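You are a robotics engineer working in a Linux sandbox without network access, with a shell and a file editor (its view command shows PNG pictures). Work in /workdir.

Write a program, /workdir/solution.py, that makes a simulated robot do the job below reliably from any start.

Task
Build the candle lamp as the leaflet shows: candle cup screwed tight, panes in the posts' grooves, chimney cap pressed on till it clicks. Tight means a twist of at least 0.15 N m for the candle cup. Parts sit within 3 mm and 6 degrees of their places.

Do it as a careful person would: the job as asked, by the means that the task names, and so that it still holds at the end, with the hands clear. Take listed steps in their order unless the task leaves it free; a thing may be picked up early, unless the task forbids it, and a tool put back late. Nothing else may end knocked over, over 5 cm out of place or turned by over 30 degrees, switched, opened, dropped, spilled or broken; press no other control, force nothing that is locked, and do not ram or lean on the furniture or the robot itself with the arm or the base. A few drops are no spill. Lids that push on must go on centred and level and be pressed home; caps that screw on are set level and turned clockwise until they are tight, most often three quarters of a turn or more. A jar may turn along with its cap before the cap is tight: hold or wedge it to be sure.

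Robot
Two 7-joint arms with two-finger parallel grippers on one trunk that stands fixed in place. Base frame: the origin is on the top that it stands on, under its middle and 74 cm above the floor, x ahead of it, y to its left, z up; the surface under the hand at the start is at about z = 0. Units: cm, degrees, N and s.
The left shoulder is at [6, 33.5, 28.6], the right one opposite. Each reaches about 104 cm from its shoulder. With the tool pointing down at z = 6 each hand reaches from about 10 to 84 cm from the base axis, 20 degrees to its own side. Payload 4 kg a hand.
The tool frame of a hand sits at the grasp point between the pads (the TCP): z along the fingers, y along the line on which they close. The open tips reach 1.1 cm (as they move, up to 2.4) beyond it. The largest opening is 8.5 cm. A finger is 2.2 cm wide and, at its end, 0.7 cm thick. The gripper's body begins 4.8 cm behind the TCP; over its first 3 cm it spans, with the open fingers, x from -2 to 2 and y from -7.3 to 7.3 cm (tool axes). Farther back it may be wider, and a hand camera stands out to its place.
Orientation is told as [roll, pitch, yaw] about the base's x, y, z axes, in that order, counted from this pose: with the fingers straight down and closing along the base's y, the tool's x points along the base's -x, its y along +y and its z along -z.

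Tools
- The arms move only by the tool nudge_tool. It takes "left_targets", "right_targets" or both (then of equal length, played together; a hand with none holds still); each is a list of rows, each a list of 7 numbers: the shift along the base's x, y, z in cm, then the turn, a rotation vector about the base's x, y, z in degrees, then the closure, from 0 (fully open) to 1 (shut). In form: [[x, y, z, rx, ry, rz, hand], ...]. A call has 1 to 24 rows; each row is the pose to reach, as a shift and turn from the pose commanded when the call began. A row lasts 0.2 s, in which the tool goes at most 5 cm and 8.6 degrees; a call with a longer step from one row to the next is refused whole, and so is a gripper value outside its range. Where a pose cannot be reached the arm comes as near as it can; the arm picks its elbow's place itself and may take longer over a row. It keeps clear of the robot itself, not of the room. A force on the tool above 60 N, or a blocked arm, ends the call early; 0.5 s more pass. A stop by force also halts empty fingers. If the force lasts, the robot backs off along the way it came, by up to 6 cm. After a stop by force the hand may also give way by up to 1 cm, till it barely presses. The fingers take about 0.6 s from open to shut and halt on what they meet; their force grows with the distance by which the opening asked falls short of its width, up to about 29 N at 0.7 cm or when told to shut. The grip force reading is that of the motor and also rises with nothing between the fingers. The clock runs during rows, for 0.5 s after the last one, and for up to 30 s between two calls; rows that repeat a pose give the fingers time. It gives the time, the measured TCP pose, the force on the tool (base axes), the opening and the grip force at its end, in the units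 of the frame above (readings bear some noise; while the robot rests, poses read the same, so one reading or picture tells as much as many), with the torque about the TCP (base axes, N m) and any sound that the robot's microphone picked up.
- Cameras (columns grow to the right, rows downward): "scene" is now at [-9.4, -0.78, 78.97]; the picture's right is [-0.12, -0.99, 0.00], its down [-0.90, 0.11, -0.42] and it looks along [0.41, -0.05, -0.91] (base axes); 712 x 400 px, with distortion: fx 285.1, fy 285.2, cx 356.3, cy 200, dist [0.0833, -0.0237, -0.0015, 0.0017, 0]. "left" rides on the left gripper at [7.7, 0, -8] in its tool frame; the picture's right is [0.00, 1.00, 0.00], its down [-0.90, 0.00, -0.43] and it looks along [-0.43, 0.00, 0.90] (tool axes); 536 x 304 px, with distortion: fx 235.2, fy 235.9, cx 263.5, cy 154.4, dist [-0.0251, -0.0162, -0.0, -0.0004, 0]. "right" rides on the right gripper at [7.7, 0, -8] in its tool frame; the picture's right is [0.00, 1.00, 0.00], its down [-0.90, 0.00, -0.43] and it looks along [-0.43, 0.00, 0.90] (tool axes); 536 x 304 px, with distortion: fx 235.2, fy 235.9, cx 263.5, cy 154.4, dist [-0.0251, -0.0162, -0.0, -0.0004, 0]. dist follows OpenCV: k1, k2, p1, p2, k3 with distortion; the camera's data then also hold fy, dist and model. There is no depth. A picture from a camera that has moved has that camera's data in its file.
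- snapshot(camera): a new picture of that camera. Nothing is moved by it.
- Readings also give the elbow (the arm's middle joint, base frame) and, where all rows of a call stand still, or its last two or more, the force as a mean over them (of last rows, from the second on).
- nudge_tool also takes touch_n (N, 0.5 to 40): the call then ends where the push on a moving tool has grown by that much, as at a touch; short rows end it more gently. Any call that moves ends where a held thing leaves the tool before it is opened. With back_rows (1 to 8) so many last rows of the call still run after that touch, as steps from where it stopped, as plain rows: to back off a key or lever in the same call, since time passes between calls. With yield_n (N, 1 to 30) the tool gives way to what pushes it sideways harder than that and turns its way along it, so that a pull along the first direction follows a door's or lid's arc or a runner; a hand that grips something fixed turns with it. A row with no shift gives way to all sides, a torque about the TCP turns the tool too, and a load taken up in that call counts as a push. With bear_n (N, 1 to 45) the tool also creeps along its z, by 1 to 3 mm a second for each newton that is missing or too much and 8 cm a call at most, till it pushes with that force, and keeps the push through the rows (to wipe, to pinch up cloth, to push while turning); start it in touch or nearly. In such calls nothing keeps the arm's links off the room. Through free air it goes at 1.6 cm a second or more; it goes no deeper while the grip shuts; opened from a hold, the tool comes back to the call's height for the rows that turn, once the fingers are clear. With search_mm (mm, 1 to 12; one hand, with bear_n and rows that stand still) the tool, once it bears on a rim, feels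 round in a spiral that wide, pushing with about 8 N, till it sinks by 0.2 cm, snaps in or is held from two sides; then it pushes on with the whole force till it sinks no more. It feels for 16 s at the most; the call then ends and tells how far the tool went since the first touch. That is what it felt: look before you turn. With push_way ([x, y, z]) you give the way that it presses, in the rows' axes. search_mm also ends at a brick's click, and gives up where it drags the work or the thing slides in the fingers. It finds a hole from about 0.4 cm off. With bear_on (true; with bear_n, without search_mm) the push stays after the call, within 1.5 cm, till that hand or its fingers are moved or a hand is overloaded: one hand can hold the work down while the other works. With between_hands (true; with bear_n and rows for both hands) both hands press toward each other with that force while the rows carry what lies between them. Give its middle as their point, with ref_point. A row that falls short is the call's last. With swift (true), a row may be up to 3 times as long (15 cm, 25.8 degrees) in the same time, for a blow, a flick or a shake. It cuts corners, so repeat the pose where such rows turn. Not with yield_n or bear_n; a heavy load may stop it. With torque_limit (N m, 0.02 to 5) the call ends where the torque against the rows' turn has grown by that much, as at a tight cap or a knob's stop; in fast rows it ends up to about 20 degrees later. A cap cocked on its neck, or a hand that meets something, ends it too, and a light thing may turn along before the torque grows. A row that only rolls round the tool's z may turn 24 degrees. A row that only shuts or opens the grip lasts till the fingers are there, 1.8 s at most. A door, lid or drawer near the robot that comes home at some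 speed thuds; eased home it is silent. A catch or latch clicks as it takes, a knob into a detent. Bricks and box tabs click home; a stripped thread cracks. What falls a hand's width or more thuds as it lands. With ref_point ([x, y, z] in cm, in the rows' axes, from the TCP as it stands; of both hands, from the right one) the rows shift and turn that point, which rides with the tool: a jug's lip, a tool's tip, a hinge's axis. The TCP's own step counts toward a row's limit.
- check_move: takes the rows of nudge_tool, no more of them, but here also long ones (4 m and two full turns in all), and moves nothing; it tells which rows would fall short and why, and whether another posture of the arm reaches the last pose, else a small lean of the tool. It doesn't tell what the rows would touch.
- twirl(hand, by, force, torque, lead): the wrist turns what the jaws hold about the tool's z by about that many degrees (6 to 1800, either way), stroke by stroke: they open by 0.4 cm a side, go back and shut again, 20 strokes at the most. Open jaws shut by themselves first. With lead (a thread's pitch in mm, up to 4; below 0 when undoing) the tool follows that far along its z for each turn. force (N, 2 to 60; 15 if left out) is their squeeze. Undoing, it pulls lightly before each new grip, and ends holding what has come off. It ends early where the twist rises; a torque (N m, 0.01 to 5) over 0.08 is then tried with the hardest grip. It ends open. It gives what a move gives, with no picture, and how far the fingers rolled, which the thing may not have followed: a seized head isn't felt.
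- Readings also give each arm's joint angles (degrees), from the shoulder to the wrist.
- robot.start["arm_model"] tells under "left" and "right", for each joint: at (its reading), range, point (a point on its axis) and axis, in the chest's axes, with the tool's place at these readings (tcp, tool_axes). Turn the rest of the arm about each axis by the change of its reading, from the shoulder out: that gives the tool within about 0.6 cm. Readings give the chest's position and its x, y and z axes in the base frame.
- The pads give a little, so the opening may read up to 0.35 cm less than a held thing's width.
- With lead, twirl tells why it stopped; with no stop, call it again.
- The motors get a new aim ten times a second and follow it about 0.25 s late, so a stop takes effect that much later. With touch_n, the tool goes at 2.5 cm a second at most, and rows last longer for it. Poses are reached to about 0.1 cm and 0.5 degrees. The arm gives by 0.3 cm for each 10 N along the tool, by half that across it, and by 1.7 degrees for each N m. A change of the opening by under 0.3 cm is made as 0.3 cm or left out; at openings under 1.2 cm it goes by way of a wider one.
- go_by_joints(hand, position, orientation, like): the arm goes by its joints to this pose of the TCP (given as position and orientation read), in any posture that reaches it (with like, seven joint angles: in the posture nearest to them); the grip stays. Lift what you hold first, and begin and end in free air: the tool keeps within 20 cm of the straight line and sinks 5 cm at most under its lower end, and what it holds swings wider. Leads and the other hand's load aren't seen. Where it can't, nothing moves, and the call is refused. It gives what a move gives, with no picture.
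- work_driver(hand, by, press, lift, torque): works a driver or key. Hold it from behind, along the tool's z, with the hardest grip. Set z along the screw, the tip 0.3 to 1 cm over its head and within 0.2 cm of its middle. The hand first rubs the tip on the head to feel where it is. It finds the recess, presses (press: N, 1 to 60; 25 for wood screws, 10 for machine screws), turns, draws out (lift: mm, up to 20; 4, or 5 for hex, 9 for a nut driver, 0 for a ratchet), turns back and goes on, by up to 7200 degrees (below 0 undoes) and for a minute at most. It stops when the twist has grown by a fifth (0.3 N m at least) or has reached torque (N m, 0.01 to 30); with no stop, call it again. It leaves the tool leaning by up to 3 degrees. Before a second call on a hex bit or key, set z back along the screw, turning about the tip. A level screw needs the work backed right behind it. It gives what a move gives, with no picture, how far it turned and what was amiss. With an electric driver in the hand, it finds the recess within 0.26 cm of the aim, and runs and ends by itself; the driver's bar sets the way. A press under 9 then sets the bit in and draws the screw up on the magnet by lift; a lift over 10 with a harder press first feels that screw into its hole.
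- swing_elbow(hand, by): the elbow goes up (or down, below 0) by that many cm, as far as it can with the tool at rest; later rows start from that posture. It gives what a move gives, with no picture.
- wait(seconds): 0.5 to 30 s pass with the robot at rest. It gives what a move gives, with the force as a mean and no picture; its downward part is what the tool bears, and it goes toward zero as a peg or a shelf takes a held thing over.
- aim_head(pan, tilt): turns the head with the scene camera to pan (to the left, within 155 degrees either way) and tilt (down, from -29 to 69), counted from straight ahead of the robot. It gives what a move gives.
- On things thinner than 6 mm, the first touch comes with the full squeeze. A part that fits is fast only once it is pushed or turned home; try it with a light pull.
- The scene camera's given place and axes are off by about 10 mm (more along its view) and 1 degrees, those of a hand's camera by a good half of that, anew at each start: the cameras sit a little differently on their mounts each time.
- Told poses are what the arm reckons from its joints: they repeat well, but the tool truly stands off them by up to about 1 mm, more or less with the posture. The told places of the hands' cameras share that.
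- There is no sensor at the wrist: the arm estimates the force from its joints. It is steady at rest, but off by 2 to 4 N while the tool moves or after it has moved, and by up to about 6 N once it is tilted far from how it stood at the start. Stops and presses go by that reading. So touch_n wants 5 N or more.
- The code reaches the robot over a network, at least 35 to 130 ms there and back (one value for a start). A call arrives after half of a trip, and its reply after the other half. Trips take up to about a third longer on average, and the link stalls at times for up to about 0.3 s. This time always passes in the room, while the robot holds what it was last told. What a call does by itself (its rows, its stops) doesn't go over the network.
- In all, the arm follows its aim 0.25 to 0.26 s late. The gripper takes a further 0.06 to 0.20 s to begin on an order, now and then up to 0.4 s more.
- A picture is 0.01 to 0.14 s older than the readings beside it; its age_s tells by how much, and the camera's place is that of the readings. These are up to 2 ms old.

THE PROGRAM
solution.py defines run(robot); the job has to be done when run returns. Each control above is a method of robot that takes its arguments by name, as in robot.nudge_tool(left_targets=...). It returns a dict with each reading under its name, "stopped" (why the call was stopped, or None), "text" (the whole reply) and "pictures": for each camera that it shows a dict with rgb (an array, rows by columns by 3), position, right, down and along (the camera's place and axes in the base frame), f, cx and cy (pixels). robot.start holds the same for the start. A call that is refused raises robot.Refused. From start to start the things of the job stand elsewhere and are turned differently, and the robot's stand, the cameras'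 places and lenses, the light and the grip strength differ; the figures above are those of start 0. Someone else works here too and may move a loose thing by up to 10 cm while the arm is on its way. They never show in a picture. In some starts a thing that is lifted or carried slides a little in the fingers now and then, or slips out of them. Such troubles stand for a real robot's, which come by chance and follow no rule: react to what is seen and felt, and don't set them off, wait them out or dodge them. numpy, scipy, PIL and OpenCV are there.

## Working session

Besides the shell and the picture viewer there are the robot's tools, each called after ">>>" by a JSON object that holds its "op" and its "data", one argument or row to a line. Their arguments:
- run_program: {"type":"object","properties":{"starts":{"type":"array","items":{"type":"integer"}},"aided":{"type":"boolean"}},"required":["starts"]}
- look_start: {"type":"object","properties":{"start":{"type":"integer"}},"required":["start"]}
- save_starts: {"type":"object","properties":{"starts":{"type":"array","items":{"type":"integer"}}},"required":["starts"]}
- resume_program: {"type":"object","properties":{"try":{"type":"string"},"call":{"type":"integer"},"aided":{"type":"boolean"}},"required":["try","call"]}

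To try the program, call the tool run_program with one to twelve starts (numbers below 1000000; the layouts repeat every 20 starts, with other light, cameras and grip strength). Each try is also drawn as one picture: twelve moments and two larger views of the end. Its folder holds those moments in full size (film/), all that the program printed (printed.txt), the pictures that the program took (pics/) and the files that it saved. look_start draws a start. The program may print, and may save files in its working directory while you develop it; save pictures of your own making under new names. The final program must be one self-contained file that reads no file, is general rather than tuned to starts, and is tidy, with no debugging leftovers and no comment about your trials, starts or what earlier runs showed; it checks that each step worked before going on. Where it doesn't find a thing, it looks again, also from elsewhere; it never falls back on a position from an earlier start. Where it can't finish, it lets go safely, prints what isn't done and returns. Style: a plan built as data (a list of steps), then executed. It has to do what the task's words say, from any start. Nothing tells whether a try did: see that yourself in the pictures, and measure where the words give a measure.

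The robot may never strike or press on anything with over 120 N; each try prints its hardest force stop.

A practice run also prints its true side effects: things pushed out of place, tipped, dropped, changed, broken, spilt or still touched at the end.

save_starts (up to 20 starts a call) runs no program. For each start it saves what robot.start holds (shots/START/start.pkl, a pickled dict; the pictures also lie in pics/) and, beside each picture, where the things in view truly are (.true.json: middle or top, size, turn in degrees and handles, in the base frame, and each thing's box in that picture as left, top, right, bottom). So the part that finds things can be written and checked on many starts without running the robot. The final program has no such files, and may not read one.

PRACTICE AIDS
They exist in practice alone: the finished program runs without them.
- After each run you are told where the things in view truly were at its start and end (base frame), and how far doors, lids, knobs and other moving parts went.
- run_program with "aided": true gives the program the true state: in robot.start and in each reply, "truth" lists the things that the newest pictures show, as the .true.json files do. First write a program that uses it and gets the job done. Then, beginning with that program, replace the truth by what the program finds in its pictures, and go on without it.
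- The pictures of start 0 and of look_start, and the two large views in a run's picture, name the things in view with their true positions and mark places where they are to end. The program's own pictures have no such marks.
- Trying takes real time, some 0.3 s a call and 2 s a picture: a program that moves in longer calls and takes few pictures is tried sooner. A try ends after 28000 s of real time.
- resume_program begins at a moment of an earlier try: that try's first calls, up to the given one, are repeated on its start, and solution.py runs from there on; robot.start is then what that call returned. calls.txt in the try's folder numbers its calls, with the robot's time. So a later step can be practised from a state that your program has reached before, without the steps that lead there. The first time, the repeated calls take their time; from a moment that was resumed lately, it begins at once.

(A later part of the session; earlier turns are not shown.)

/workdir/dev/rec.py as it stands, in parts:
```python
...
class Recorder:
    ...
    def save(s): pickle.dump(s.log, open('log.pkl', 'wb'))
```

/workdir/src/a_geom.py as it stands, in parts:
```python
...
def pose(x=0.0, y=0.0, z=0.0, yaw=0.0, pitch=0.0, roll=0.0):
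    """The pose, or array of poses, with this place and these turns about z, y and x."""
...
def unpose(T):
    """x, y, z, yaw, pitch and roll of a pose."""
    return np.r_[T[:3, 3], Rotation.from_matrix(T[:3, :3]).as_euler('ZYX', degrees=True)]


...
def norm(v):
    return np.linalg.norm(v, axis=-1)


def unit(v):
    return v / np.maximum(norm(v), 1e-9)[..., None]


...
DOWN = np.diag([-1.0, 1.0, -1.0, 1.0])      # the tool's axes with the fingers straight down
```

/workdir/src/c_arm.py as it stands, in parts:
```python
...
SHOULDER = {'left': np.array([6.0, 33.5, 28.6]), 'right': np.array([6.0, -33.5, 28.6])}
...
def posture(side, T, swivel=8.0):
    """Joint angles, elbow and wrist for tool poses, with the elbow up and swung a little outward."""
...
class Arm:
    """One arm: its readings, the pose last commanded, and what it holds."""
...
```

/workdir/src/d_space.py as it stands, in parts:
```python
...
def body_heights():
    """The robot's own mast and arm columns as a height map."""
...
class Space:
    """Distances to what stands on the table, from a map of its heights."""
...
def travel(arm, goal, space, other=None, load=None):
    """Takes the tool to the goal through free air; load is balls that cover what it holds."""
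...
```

>>> {"op": "run_program", "data": {
  "starts": [0,10,19],
  "aided": true
}}

```text
start 0: the program ran to its end; ended at 73 s after 35 calls; force stops 0; side effects: none; picture: runs/016_start0/film.png
truly, at the start (base frame, cm): lamp foot middle [32.1, -9.1, 1.7], turned -107.0 degrees; drip dish middle [44.7, 4.2, 0.5], turned -7.0 degrees; lamp candle middle [44.1, -5.3, 2.5], turned -101.0 degrees; grooved post middle [21.2, 1.9, 8.2], turned 96.0 degrees; grooved post middle [25.8, 6.4, 8.2], turned -174.0 degrees; grooved post middle [31.1, 2.9, 8.2], turned 96.0 degrees; grooved post middle [35.7, 7.4, 8.2], turned 96.0 degrees; amber pane middle [25.0, -23.4, 6.9], turned -103.0 degrees; amber pane middle [30.1, -24.6, 6.9], turned -103.0 degrees; amber pane middle [34.7, -25.7, 6.9], turned -103.0 degrees; amber pane middle [39.6, -26.9, 6.9], turned -103.0 degrees; lamp top frame middle [8.2, -20.4, 0.6], turned -93.0 degrees; lamp roof middle [38.5, 17.8, 3.3], turned -92.0 degrees; candle cup middle [16.5, -11.2, 1.5], turned -1.0 degrees; chimney cap middle [11.7, 3.9, 1.1], turned 47.0 degrees; fondue fork middle [26.6, 25.2, 9.3], turned -90.0 degrees
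truly, at the end (base frame, cm): lamp foot middle [32.1, -9.1, 1.7], turned -107.0 degrees; drip dish middle [44.7, 4.2, 0.5], turned -7.0 degrees; lamp candle middle [44.1, -5.3, 2.5], turned -101.0 degrees; grooved post middle [21.2, 1.9, 8.2], turned 96.0 degrees; grooved post middle [25.8, 6.4, 8.2], turned -174.0 degrees; grooved post middle [31.1, 2.9, 8.2], turned 96.0 degrees; grooved post middle [35.7, 7.4, 8.2], turned 96.0 degrees; amber pane middle [25.0, -23.4, 6.9], turned -103.0 degrees; amber pane middle [30.1, -24.6, 6.9], turned -103.0 degrees; amber pane middle [34.7, -25.7, 6.9], turned -103.0 degrees; amber pane middle [39.6, -26.9, 6.9], turned -103.0 degrees; lamp top frame middle [8.2, -20.4, 0.6], turned -93.0 degrees; lamp roof middle [38.5, 17.8, 3.3], turned -92.0 degrees; candle cup middle [16.5, -11.2, 1.5], turned -1.0 degrees; chimney cap middle [11.7, 3.9, 1.1], turned 47.0 degrees; lamp leaflet middle [59.4, -8.0, 13.3], turned -90.0 degrees
left [ 29.   -10.25  30.  ] [-0.01 -0.01  0.   -0.03 -0.1  -0.1 ] [ 39.3  30.2 -39.   74.1  18.8  81.9  95.3] [ 53.12  26.58 -15.08  73.96   6.78  80.32 104.45] 8.1 0.09
left [ 29.   -10.25  30.  ] [-0.05 -0.02  0.01  0.07  0.1   0.1 ] [ 53.   26.2 -14.3  74.6   6.2  79.9  -4.9] [ 53.12  26.58 -15.08  73.96   6.78  80.32  -5.55] 11.7 0.03
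left [ 29.   -10.25  30.  ] [-0.01  0.   -0.01 -0.13  0.    0.  ] [  67.1   25.3    8.5   75.2   -3.7   79.8 -106.4] [  53.12   26.58  -15.08   73.96    6.78   80.32 -115.55] 15.4 0.03
left [18.    2.75 30.  ] [ 0.02  0.07 -0.02 -0.02  0.   -0.2 ] [ 40.3   4.7 -29.9 103.8   2.4  71.9  97.8] [ 18.92   6.92 -55.58 103.61   5.98  72.55  92.58] 22.3 0.08
left [41.   13.75 30.  ] [ 0.03  0.02  0.    0.04 -0.1  -0.1 ] [ 35.5  13.3   9.   92.6  -2.3  74.4 -96.8] [   9.99   14.74  -25.22   92.1     6.46   74.6  -106.76] 29.6 0.08
left [21.   19.75 30.  ] [-0.04  0.06 -0.02 -0.09 -0.1  -0.1 ] [ 43.6 -14.2   1.9 119.8   0.5  74.5 -59.3] [ 66.02 -14.48  17.24 119.39   4.41  74.51 -67.96] 31.9 0.05
left [43.   -6.25 30.  ] [ 0.01  0.02 -0.06 -0.05 -0.2  -0.2 ] [42.7 32.9 -7.7 63.1  4.4 84.3 57.5] [ 40.69  33.53 -12.5   62.12   6.89  85.02  55.28] 36.0 0.05
right [ 29.   -10.25  30.  ] [ 0.06  0.03  0.03  0.09  0.1  -0.2 ] [  1.4   6.8 -47.5 103.1   5.2  72.6 105.2] [ -7.18   6.68 -58.31 104.06   5.95  72.51 102.56] 44.9 0.08
right [ 29.   -10.25  30.  ] [ 0.01  0.04  0.    0.19  0.1  -0.1 ] [ 11.3   5.1 -35.8 103.6   3.   72.1  -2.5] [ -7.18   6.68 -58.31 104.06   5.95  72.51  -7.44] 48.5 0.03
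right [ 29.   -10.25  30.  ] [-0.01  0.04 -0.03 -0.21 -0.1  -0.2 ] [  19.3    4.4  -26.9  104.     2.    71.9 -111.7] [  -7.18    6.68  -58.31  104.06    5.95   72.51 -117.44] 52.2 0.03
right [ 21.21 -20.51  30.  ] [ 0.02  0.04 -0.03  0.2   0.    0.  ] [ 27.3 -14.6  -8.5 119.8  -2.2  74.6 105.8] [ 63.25 -14.97  16.46 119.74   4.35  74.68  92.03] 58.8 0.09
right [ 41.   -34.25  30.  ] [0.03 0.01 0.01 0.03 0.   0.  ] [ -2.6   6.9  -0.5 100.5   0.1  72.6 -99.1] [ -37.32    8.81  -41.88  100.6     6.14   72.91 -107.26] 66.4 0.07
right [ 24.24 -41.71  30.  ] [-0.04  0.04 -0.03 -0.17 -0.1  -0.1 ] [-11.6 -14.5  10.5 119.9   2.6  74.3 -63.3] [ -1.48 -14.97  16.46 119.74   4.35  74.68 -67.97] 68.2 0.04
right [ 43.   -14.25  30.  ] [ 0.02  0.06 -0.04 -0.29 -0.2  -0.1 ] [ 16.5  16.3 -13.7  89.2   4.   75.2  56.4] [ 10.63  16.6  -22.63  89.4    6.53  75.3   53.41] 73.3 0.05

start 10: the program ran to its end; ended at 46 s after 23 calls; force stops 0; side effects: none; picture: runs/016_start10/film.png
truly, at the start (base frame, cm): lamp foot middle [29.9, -36.9, 1.7], turned -97.0 degrees; drip dish middle [40.8, -30.2, 0.5], turned -91.0 degrees; lamp candle middle [54.5, -11.6, 2.5], turned -148.0 degrees; grooved post middle [13.4, -26.6, 8.2], turned 93.0 degrees; grooved post middle [18.1, -22.4, 8.2], turned -177.0 degrees; grooved post middle [23.4, -26.1, 8.2], turned 93.0 degrees; grooved post middle [28.1, -21.8, 8.2], turned 93.0 degrees; amber pane middle [23.9, -51.3, 6.9], turned -90.0 degrees; amber pane middle [29.1, -51.3, 6.9], turned -90.0 degrees; amber pane middle [33.9, -51.3, 6.9], turned -90.0 degrees; amber pane middle [38.9, -51.3, 6.9], turned -90.0 degrees; lamp top frame middle [10.9, -50.2, 0.6], turned 163.0 degrees; lamp roof middle [38.5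, -12.2, 3.3], turned -92.0 degrees; candle cup middle [43.6, -37.3, 1.5], turned -148.0 degrees; chimney cap middle [25.1, -62.9, 1.1], turned -153.0 degrees; fondue leaflet middle [49.5, 18.0, 13.3], turned -90.0 degrees
truly, at the end (base frame, cm): lamp foot middle [29.9, -36.9, 1.7], turned -97.0 degrees; drip dish middle [40.8, -30.2, 0.5], turned -91.0 degrees; grooved post middle [13.4, -26.6, 8.2], turned 93.0 degrees; grooved post middle [18.1, -22.4, 8.2], turned -177.0 degrees; grooved post middle [23.4, -26.1, 8.2], turned 93.0 degrees; grooved post middle [28.1, -21.8, 8.2], turned 93.0 degrees; amber pane middle [23.9, -51.3, 6.9], turned -90.0 degrees; amber pane middle [29.1, -51.3, 6.9], turned -90.0 degrees; amber pane middle [33.9, -51.3, 6.9], turned -90.0 degrees; amber pane middle [38.9, -51.3, 6.9], turned -90.0 degrees; lamp top frame middle [10.9, -50.2, 0.6], turned 163.0 degrees; lamp roof middle [38.5, -12.2, 3.3], turned -92.0 degrees; candle cup middle [43.6, -37.3, 1.5], turned -148.0 degrees; chimney cap middle [25.1, -62.9, 1.1], turned -153.0 degrees; warmer leg middle [21.1, -4.8, 5.6], turned -90.0 degrees; fondue fork middle [26.6, -4.8, 9.3], turned -90.0 degrees
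left [ 17.7  -23.31  30.  ] [ 0.02  0.05 -0.04  0.06 -0.1   0.2 ] [ 70.6  39.7 -17.9  52.3  11.4  89.6  93.7] [ 73.72  39.44 -11.03  51.35   6.98  89.73  96.05] 3.0 0.04
left [ 40.52 -13.11  30.  ] [-0.02  0.03  0.04  0.18 -0.2   0.  ] [ 66.3  39.8  31.3  53.6 -19.6  90.8 -88.2] [  48.83   39.44  -11.03   51.35    6.98   89.73 -103.95] 10.1 0.09
left [21.   -7.76 30.  ] [-0.02  0.03  0.   -0.08  0.2   0.1 ] [ 82.1  17.8  17.   87.   -5.1  75.8 -54.5] [ 56.06  19.35 -19.76  85.33   6.62  76.47 -66.32] 12.4 0.04
right [ 29.   -37.76  30.  ] [ 0.01  0.    0.02  0.2  -0.1   0.2 ] [ 10.2 -10.3  18.2 116.6   3.4  72.9 106.5] [ 22.28 -10.47  26.67 116.13   4.88  73.3  102.1 ] 20.8 0.09
right [ 29.   -37.76  30.  ] [ 0.03 -0.03  0.04 -0.1  -0.1  -0.2 ] [ -4.9  -9.1   6.2 116.    0.8  73.2   0.2] [ 22.28 -10.47  26.67 116.13   4.88  73.3   -7.9 ] 24.5 0.03
right [ 29.   -37.76  30.  ] [ 0.03 -0.02 -0.01 -0.2   0.    0.  ] [ -18.9   -8.9   -5.6  115.9   -0.9   72.9 -107.1] [  22.28  -10.47   26.67  116.13    4.88   73.3  -117.9 ] 28.2 0.03
right [ 18.   -50.76  30.  ] [-0.02 -0.04  0.01 -0.11  0.2  -0.1 ] [  9.3 -21.9  44.9 119.2  15.4  77.2  74.6] [-30.08 -13.55  18.88 118.69   4.52  74.2   92.05] 33.1 0.04
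right [ 41.   -61.76  30.  ] [0.06 0.03 0.01 0.22 0.3  0.1 ] [ -1.2  28.3  61.2  83.9 -24.4  82.4 -76. ] [ -51.72   20.73  -18.62   83.23    6.66   77.12 -106.18] 39.2 0.05
right [ 21.   -67.76  30.  ] [-0.07  0.01  0.01 -0.04  0.   -0.1 ] [-17.6  15.9  63.9  97.7 -14.7  75.5 -42.1] [-92.64  11.44 -32.05  96.8    6.3   73.56 -67.04] 41.2 0.04
right [ 43.   -41.76  30.  ] [ 0.    0.    0.    0.19  0.1  -0.2 ] [ 7.5 11.1 25.8 96.4 -5.2 73.9 66.9] [-37.35  12.03 -30.53  95.96   6.33  73.73  53.01] 46.3 0.05

start 19: the program ran to its end; ended at 45 s after 23 calls; force stops 0; side effects: none; picture: runs/016_start19/film.png
truly, at the start (base frame, cm): lamp foot middle [29.3, 40.9, 1.7], turned -92.0 degrees; drip dish middle [44.8, 55.3, 0.5], turned 128.0 degrees; lamp candle middle [43.9, 36.1, 2.5], turned -53.0 degrees; grooved post middle [22.7, 53.8, 8.2], turned 90.0 degrees; grooved post middle [27.7, 57.8, 8.2], turned -180.0 degrees; grooved post middle [32.7, 53.8, 8.2], turned 90.0 degrees; grooved post middle [37.7, 57.8, 8.2], turned 90.0 degrees; amber pane middle [23.9, 28.7, 6.9], turned -90.0 degrees; amber pane middle [29.1, 28.7, 6.9], turned -90.0 degrees; amber pane middle [33.9, 28.7, 6.9], turned -90.0 degrees; amber pane middle [38.9, 28.7, 6.9], turned -90.0 degrees; lamp top frame middle [7.0, 19.2, 0.6], turned -169.0 degrees; lamp roof middle [38.5, 68.1, 3.3], turned -90.0 degrees; candle cup middle [40.6, 44.8, 1.5], turned 15.0 degrees; chimney cap middle [10.2, 42.8, 1.1], turned 5.0 degrees; carousel vane middle [44.4, 4.2, 2.9], turned 0.0 degrees
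truly, at the end (base frame, cm): lamp foot middle [29.3, 40.9, 1.7], turned -92.0 degrees; drip dish middle [44.8, 55.3, 0.5], turned 128.0 degrees; lamp candle middle [43.9, 36.1, 2.5], turned -53.0 degrees; grooved post middle [22.7, 53.8, 8.2], turned 90.0 degrees; grooved post middle [27.7, 57.8, 8.2], turned -180.0 degrees; grooved post middle [32.7, 53.8, 8.2], turned 90.0 degrees; grooved post middle [37.7, 57.8, 8.2], turned 90.0 degrees; amber pane middle [23.9, 28.7, 6.9], turned -90.0 degrees; amber pane middle [29.1, 28.7, 6.9], turned -90.0 degrees; amber pane middle [33.9, 28.7, 6.9], turned -90.0 degrees; amber pane middle [38.9, 28.7, 6.9], turned -90.0 degrees; lamp top frame middle [7.0, 19.2, 0.6], turned -169.0 degrees; lamp roof middle [38.5, 68.1, 3.3], turned -90.0 degrees; candle cup middle [40.6, 44.8, 1.5], turned 15.0 degrees; chimney cap middle [10.2, 42.8, 1.1], turned 5.0 degrees; lamp leaflet middle [59.4, 42.0, 13.3], turned -90.0 degrees
left [29.   42.25 30.  ] [-0.03 -0.02 -0.01  0.17 -0.1   0.1 ] [-14.7  -7.4   6.4 114.7   1.   72.7 109.7] [ 17.73  -9.02  32.5  114.73   5.06  72.96 102.13] 8.0 0.07
left [29.   42.25 30.  ] [-0.01  0.02  0.01 -0.03 -0.1   0.  ] [-27.9  -6.9  -4.9 114.3  -0.6  72.7   2.4] [ 17.73  -9.02  32.5  114.73   5.06  72.96  -7.87] 11.7 0.03
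left [29.   42.25 30.  ] [-0.01 -0.03 -0.05  0.17  0.    0.  ] [ -36.9   -7.   -12.7  114.3   -1.6   72.6 -106.2] [  17.73   -9.02   32.5   114.73    5.06   72.96 -117.87] 15.3 0.03
left [18.   55.25 30.  ] [ 0.    0.01 -0.02 -0.11  0.2   0.2 ] [-31.4  -7.8  26.8 114.5   3.5  72.8  95.9] [-21.24  -8.76  33.82 114.45   5.09  72.9   92.14] 20.6 0.05
left [41.   66.25 30.  ] [-0.01  0.01 -0.03 -0.1  -0.1  -0.1 ] [-19.6  27.2  39.4  77.4 -17.1  81.5 -84.5] [ -53.32   24.57  -16.11   77.21    6.75   79.15 -105.77] 26.5 0.06
left [21.   72.25 30.  ] [-0.06 -0.04 -0.01  0.16 -0.2  -0.1 ] [-39.5  18.2  41.   89.8 -12.3  76.7 -47. ] [-85.94  16.41 -22.87  89.69   6.52  75.22 -66.6 ] 28.5 0.04
left [43.   46.25 30.  ] [-0.03 -0.02 -0.03 -0.11 -0.2   0.  ] [-18.   12.5   2.1  93.6  -0.3  74.   61.3] [-40.66  13.47 -27.41  93.91   6.4   74.17  53.13] 33.6 0.05
right [16.89 23.47 30.  ] [-0.04 -0.02  0.03  0.03 -0.1   0.  ] [ 81.7  38.1   6.1  53.1  -3.6  88.8 102.3] [ 74.53  39.44 -11.03  51.35   6.98  89.73  96.05] 36.0 0.04
right [38.49 14.54 30.  ] [ 0.01  0.03 -0.01  0.07  0.1  -0.2 ] [ 77.1  44.   53.8  54.2 -34.2  94.9 -80. ] [  51.28   39.44  -11.03   51.35    6.98   89.73 -103.95] 42.9 0.08
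right [21.   12.25 30.  ] [-0.01 -0.03  0.06 -0.05  0.3  -0.1 ] [ 99.1  26.9  44.3  79.1 -18.5  81.1 -43.4] [ 61.79  24.86 -15.95  76.76   6.75  79.31 -65.74] 45.1 0.04
```

```bash
cd /workdir; ls runs; for d in runs/016* runs/017* runs/018*; do echo $d; cat $d/printed.txt | cut -c1-220; done
```

```text
002_start6
003_start6
004_start6
005_start1
006_start1
007_start3
008_start3
009_start3
010_start1
011_start1
012_start1
013_start1
014_start1
015_start1
016_start0
016_start10
016_start19
runs/016_start0
left [ 29.   -10.25  30.  ] [-0.01 -0.01  0.   -0.03 -0.1  -0.1 ] [ 39.3  30.2 -39.   74.1  18.8  81.9  95.3] [ 53.12  26.58 -15.08  73.96   6.78  80.32 104.45] 8.1 0.09
left [ 29.   -10.25  30.  ] [-0.05 -0.02  0.01  0.07  0.1   0.1 ] [ 53.   26.2 -14.3  74.6   6.2  79.9  -4.9] [ 53.12  26.58 -15.08  73.96   6.78  80.32  -5.55] 11.7 0.03
left [ 29.   -10.25  30.  ] [-0.01  0.   -0.01 -0.13  0.    0.  ] [  67.1   25.3    8.5   75.2   -3.7   79.8 -106.4] [  53.12   26.58  -15.08   73.96    6.78   80.32 -115.55] 15.4 0.03
left [18.    2.75 30.  ] [ 0.02  0.07 -0.02 -0.02  0.   -0.2 ] [ 40.3   4.7 -29.9 103.8   2.4  71.9  97.8] [ 18.92   6.92 -55.58 103.61   5.98  72.55  92.58] 22.3 0.08
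left [41.   13.75 30.  ] [ 0.03  0.02  0.    0.04 -0.1  -0.1 ] [ 35.5  13.3   9.   92.6  -2.3  74.4 -96.8] [   9.99   14.74  -25.22   92.1     6.46   74.6  -106.76] 29.6 0.08
left [21.   19.75 30.  ] [-0.04  0.06 -0.02 -0.09 -0.1  -0.1 ] [ 43.6 -14.2   1.9 119.8   0.5  74.5 -59.3] [ 66.02 -14.48  17.24 119.39   4.41  74.51 -67.96] 31.9 0.05
left [43.   -6.25 30.  ] [ 0.01  0.02 -0.06 -0.05 -0.2  -0.2 ] [42.7 32.9 -7.7 63.1  4.4 84.3 57.5] [ 40.69  33.53 -12.5   62.12   6.89  85.02  55.28] 36.0 0.05
right [ 29.   -10.25  30.  ] [ 0.06  0.03  0.03  0.09  0.1  -0.2 ] [  1.4   6.8 -47.5 103.1   5.2  72.6 105.2] [ -7.18   6.68 -58.31 104.06   5.95  72.51 102.56] 44.9 0.08
right [ 29.   -10.25  30.  ] [ 0.01  0.04  0.    0.19  0.1  -0.1 ] [ 11.3   5.1 -35.8 103.6   3.   72.1  -2.5] [ -7.18   6.68 -58.31 104.06   5.95  72.51  -7.44] 48.5 0.03
right [ 29.   -10.25  30.  ] [-0.01  0.04 -0.03 -0.21 -0.1  -0.2 ] [  19.3    4.4  -26.9  104.     2.    71.9 -111.7] [  -7.18    6.68  -58.31  104.06    5.95   72.51 -117.44] 52.2 0.03
right [ 21.21 -20.51  30.  ] [ 0.02  0.04 -0.03  0.2   0.    0.  ] [ 27.3 -14.6  -8.5 119.8  -2.2  74.6 105.8] [ 63.25 -14.97  16.46 119.74   4.35  74.68  92.03] 58.8 0.09
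right [ 41.   -34.25  30.  ] [0.03 0.01 0.01 0.03 0.   0.  ] [ -2.6   6.9  -0.5 100.5   0.1  72.6 -99.1] [ -37.32    8.81  -41.88  100.6     6.14   72.91 -107.26] 66.4 0.07
right [ 24.24 -41.71  30.  ] [-0.04  0.04 -0.03 -0.17 -0.1  -0.1 ] [-11.6 -14.5  10.5 119.9   2.6  74.3 -63.3] [ -1.48 -14.97  16.46 119.74   4.35  74.68 -67.97] 68.2 0.04
right [ 43.   -14.25  30.  ] [ 0.02  0.06 -0.04 -0.29 -0.2  -0.1 ] [ 16.5  16.3 -13.7  89.2   4.   75.2  56.4] [ 10.63  16.6  -22.63  89.4    6.53  75.3   53.41] 73.3 0.05
runs/016_start10
left [ 17.7  -23.31  30.  ] [ 0.02  0.05 -0.04  0.06 -0.1   0.2 ] [ 70.6  39.7 -17.9  52.3  11.4  89.6  93.7] [ 73.72  39.44 -11.03  51.35   6.98  89.73  96.05] 3.0 0.04
left [ 40.52 -13.11  30.  ] [-0.02  0.03  0.04  0.18 -0.2   0.  ] [ 66.3  39.8  31.3  53.6 -19.6  90.8 -88.2] [  48.83   39.44  -11.03   51.35    6.98   89.73 -103.95] 10.1 0.09
left [21.   -7.76 30.  ] [-0.02  0.03  0.   -0.08  0.2   0.1 ] [ 82.1  17.8  17.   87.   -5.1  75.8 -54.5] [ 56.06  19.35 -19.76  85.33   6.62  76.47 -66.32] 12.4 0.04
right [ 29.   -37.76  30.  ] [ 0.01  0.    0.02  0.2  -0.1   0.2 ] [ 10.2 -10.3  18.2 116.6   3.4  72.9 106.5] [ 22.28 -10.47  26.67 116.13   4.88  73.3  102.1 ] 20.8 0.09
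right [ 29.   -37.76  30.  ] [ 0.03 -0.03  0.04 -0.1  -0.1  -0.2 ] [ -4.9  -9.1   6.2 116.    0.8  73.2   0.2] [ 22.28 -10.47  26.67 116.13   4.88  73.3   -7.9 ] 24.5 0.03
right [ 29.   -37.76  30.  ] [ 0.03 -0.02 -0.01 -0.2   0.    0.  ] [ -18.9   -8.9   -5.6  115.9   -0.9   72.9 -107.1] [  22.28  -10.47   26.67  116.13    4.88   73.3  -117.9 ] 28.2 0.03
right [ 18.   -50.76  30.  ] [-0.02 -0.04  0.01 -0.11  0.2  -0.1 ] [  9.3 -21.9  44.9 119.2  15.4  77.2  74.6] [-30.08 -13.55  18.88 118.69   4.52  74.2   92.05] 33.1 0.04
right [ 41.   -61.76  30.  ] [0.06 0.03 0.01 0.22 0.3  0.1 ] [ -1.2  28.3  61.2  83.9 -24.4  82.4 -76. ] [ -51.72   20.73  -18.62   83.23    6.66   77.12 -106.18] 39.2 0.05
right [ 21.   -67.76  30.  ] [-0.07  0.01  0.01 -0.04  0.   -0.1 ] [-17.6  15.9  63.9  97.7 -14.7  75.5 -42.1] [-92.64  11.44 -32.05  96.8    6.3   73.56 -67.04] 41.2 0.04
right [ 43.   -41.76  30.  ] [ 0.    0.    0.    0.19  0.1  -0.2 ] [ 7.5 11.1 25.8 96.4 -5.2 73.9 66.9] [-37.35  12.03 -30.53  95.96   6.33  73.73  53.01] 46.3 0.05
runs/016_start19
left [29.   42.25 30.  ] [-0.03 -0.02 -0.01  0.17 -0.1   0.1 ] [-14.7  -7.4   6.4 114.7   1.   72.7 109.7] [ 17.73  -9.02  32.5  114.73   5.06  72.96 102.13] 8.0 0.07
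left [29.   42.25 30.  ] [-0.01  0.02  0.01 -0.03 -0.1   0.  ] [-27.9  -6.9  -4.9 114.3  -0.6  72.7   2.4] [ 17.73  -9.02  32.5  114.73   5.06  72.96  -7.87] 11.7 0.03
left [29.   42.25 30.  ] [-0.01 -0.03 -0.05  0.17  0.    0.  ] [ -36.9   -7.   -12.7  114.3   -1.6   72.6 -106.2] [  17.73   -9.02   32.5   114.73    5.06   72.96 -117.87] 15.3 0.03
left [18.   55.25 30.  ] [ 0.    0.01 -0.02 -0.11  0.2   0.2 ] [-31.4  -7.8  26.8 114.5   3.5  72.8  95.9] [-21.24  -8.76  33.82 114.45   5.09  72.9   92.14] 20.6 0.05
left [41.   66.25 30.  ] [-0.01  0.01 -0.03 -0.1  -0.1  -0.1 ] [-19.6  27.2  39.4  77.4 -17.1  81.5 -84.5] [ -53.32   24.57  -16.11   77.21    6.75   79.15 -105.77] 26.5 0.06
left [21.   72.25 30.  ] [-0.06 -0.04 -0.01  0.16 -0.2  -0.1 ] [-39.5  18.2  41.   89.8 -12.3  76.7 -47. ] [-85.94  16.41 -22.87  89.69   6.52  75.22 -66.6 ] 28.5 0.04
left [43.   46.25 30.  ] [-0.03 -0.02 -0.03 -0.11 -0.2   0.  ] [-18.   12.5   2.1  93.6  -0.3  74.   61.3] [-40.66  13.47 -27.41  93.91   6.4   74.17  53.13] 33.6 0.05
right [16.89 23.47 30.  ] [-0.04 -0.02  0.03  0.03 -0.1   0.  ] [ 81.7  38.1   6.1  53.1  -3.6  88.8 102.3] [ 74.53  39.44 -11.03  51.35   6.98  89.73  96.05] 36.0 0.04
right [38.49 14.54 30.  ] [ 0.01  0.03 -0.01  0.07  0.1  -0.2 ] [ 77.1  44.   53.8  54.2 -34.2  94.9 -80. ] [  51.28   39.44  -11.03   51.35    6.98   89.73 -103.95] 42.9 0.08
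right [21.   12.25 30.  ] [-0.01 -0.03  0.06 -0.05  0.3  -0.1 ] [ 99.1  26.9  44.3  79.1 -18.5  81.1 -43.4] [ 61.79  24.86 -15.95  76.76   6.75  79.31 -65.74] 45.1 0.04
runs/017*
runs/018*cat: 'runs/017*/printed.txt': No such file or directory
cat: 'runs/018*/printed.txt': No such file or directory
```

```bash
cd /workdir/src && cat >> ../dev/rec.py <<'E'
_OUT = open('out.txt', 'w'); _print = print
def print(*a, **k): _print(*a, **k, file=_OUT, flush=True)
E
cat > ../dev/s1.py <<'E'
def survey_poses(centre):
    spots=[(0,0,-110),(0,0,0),(0,0,110),(-11,13,100),(-8,30,0),(12,24,-100),(14,4,-20)]
    for side,sg in (('left',1),('right',-1)):
        sh=SHOULDER[side]
        for dx,dy,roll in spots:
            p=np.array([centre[0]+dx,centre[1]+sg*dy])-sh[:2]; r=np.clip(norm(p),20,58); 
            if norm(p)>r+14 and (dx,dy)!=(0,0): continue
            p=sh[:2]+unit(p)*r; az=np.degrees(np.arctan2(p[1]-sh[1],p[0]-sh[0]))
            yield side,pose(p[0],p[1],30,az+180+sg*roll)@DOWN
def run(robot):
    R=Recorder(robot)
    try:
        arms={s:Arm(R,s) for s in SHOULDER}; space=Space(body_heights())
        T=[t['centre'][:2] for t in R.truth if t['name'] in('grooved post','amber pane')]
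        c=np.array([29,np.mean(T,0)[1]])
        for side,G in survey_poses(c):
            a=arms[side]; a.opening=0.; t=time.process_time()
            travel(a,G,space,arms['left' if side=='right' else 'right']); R.snapshot(camera=side)
            print(side,G[:3,3],unpose(a.at@DOWN)-unpose(G@DOWN),a.joints,posture(side,G)[0],R.last['t'],round(time.process_time()-t,2))
    finally: R.save()
E
cat a_geom.py c_arm.py d_space.py ../dev/rec.py ../dev/s1.py > ../solution.py
```

```text
(no output)
```

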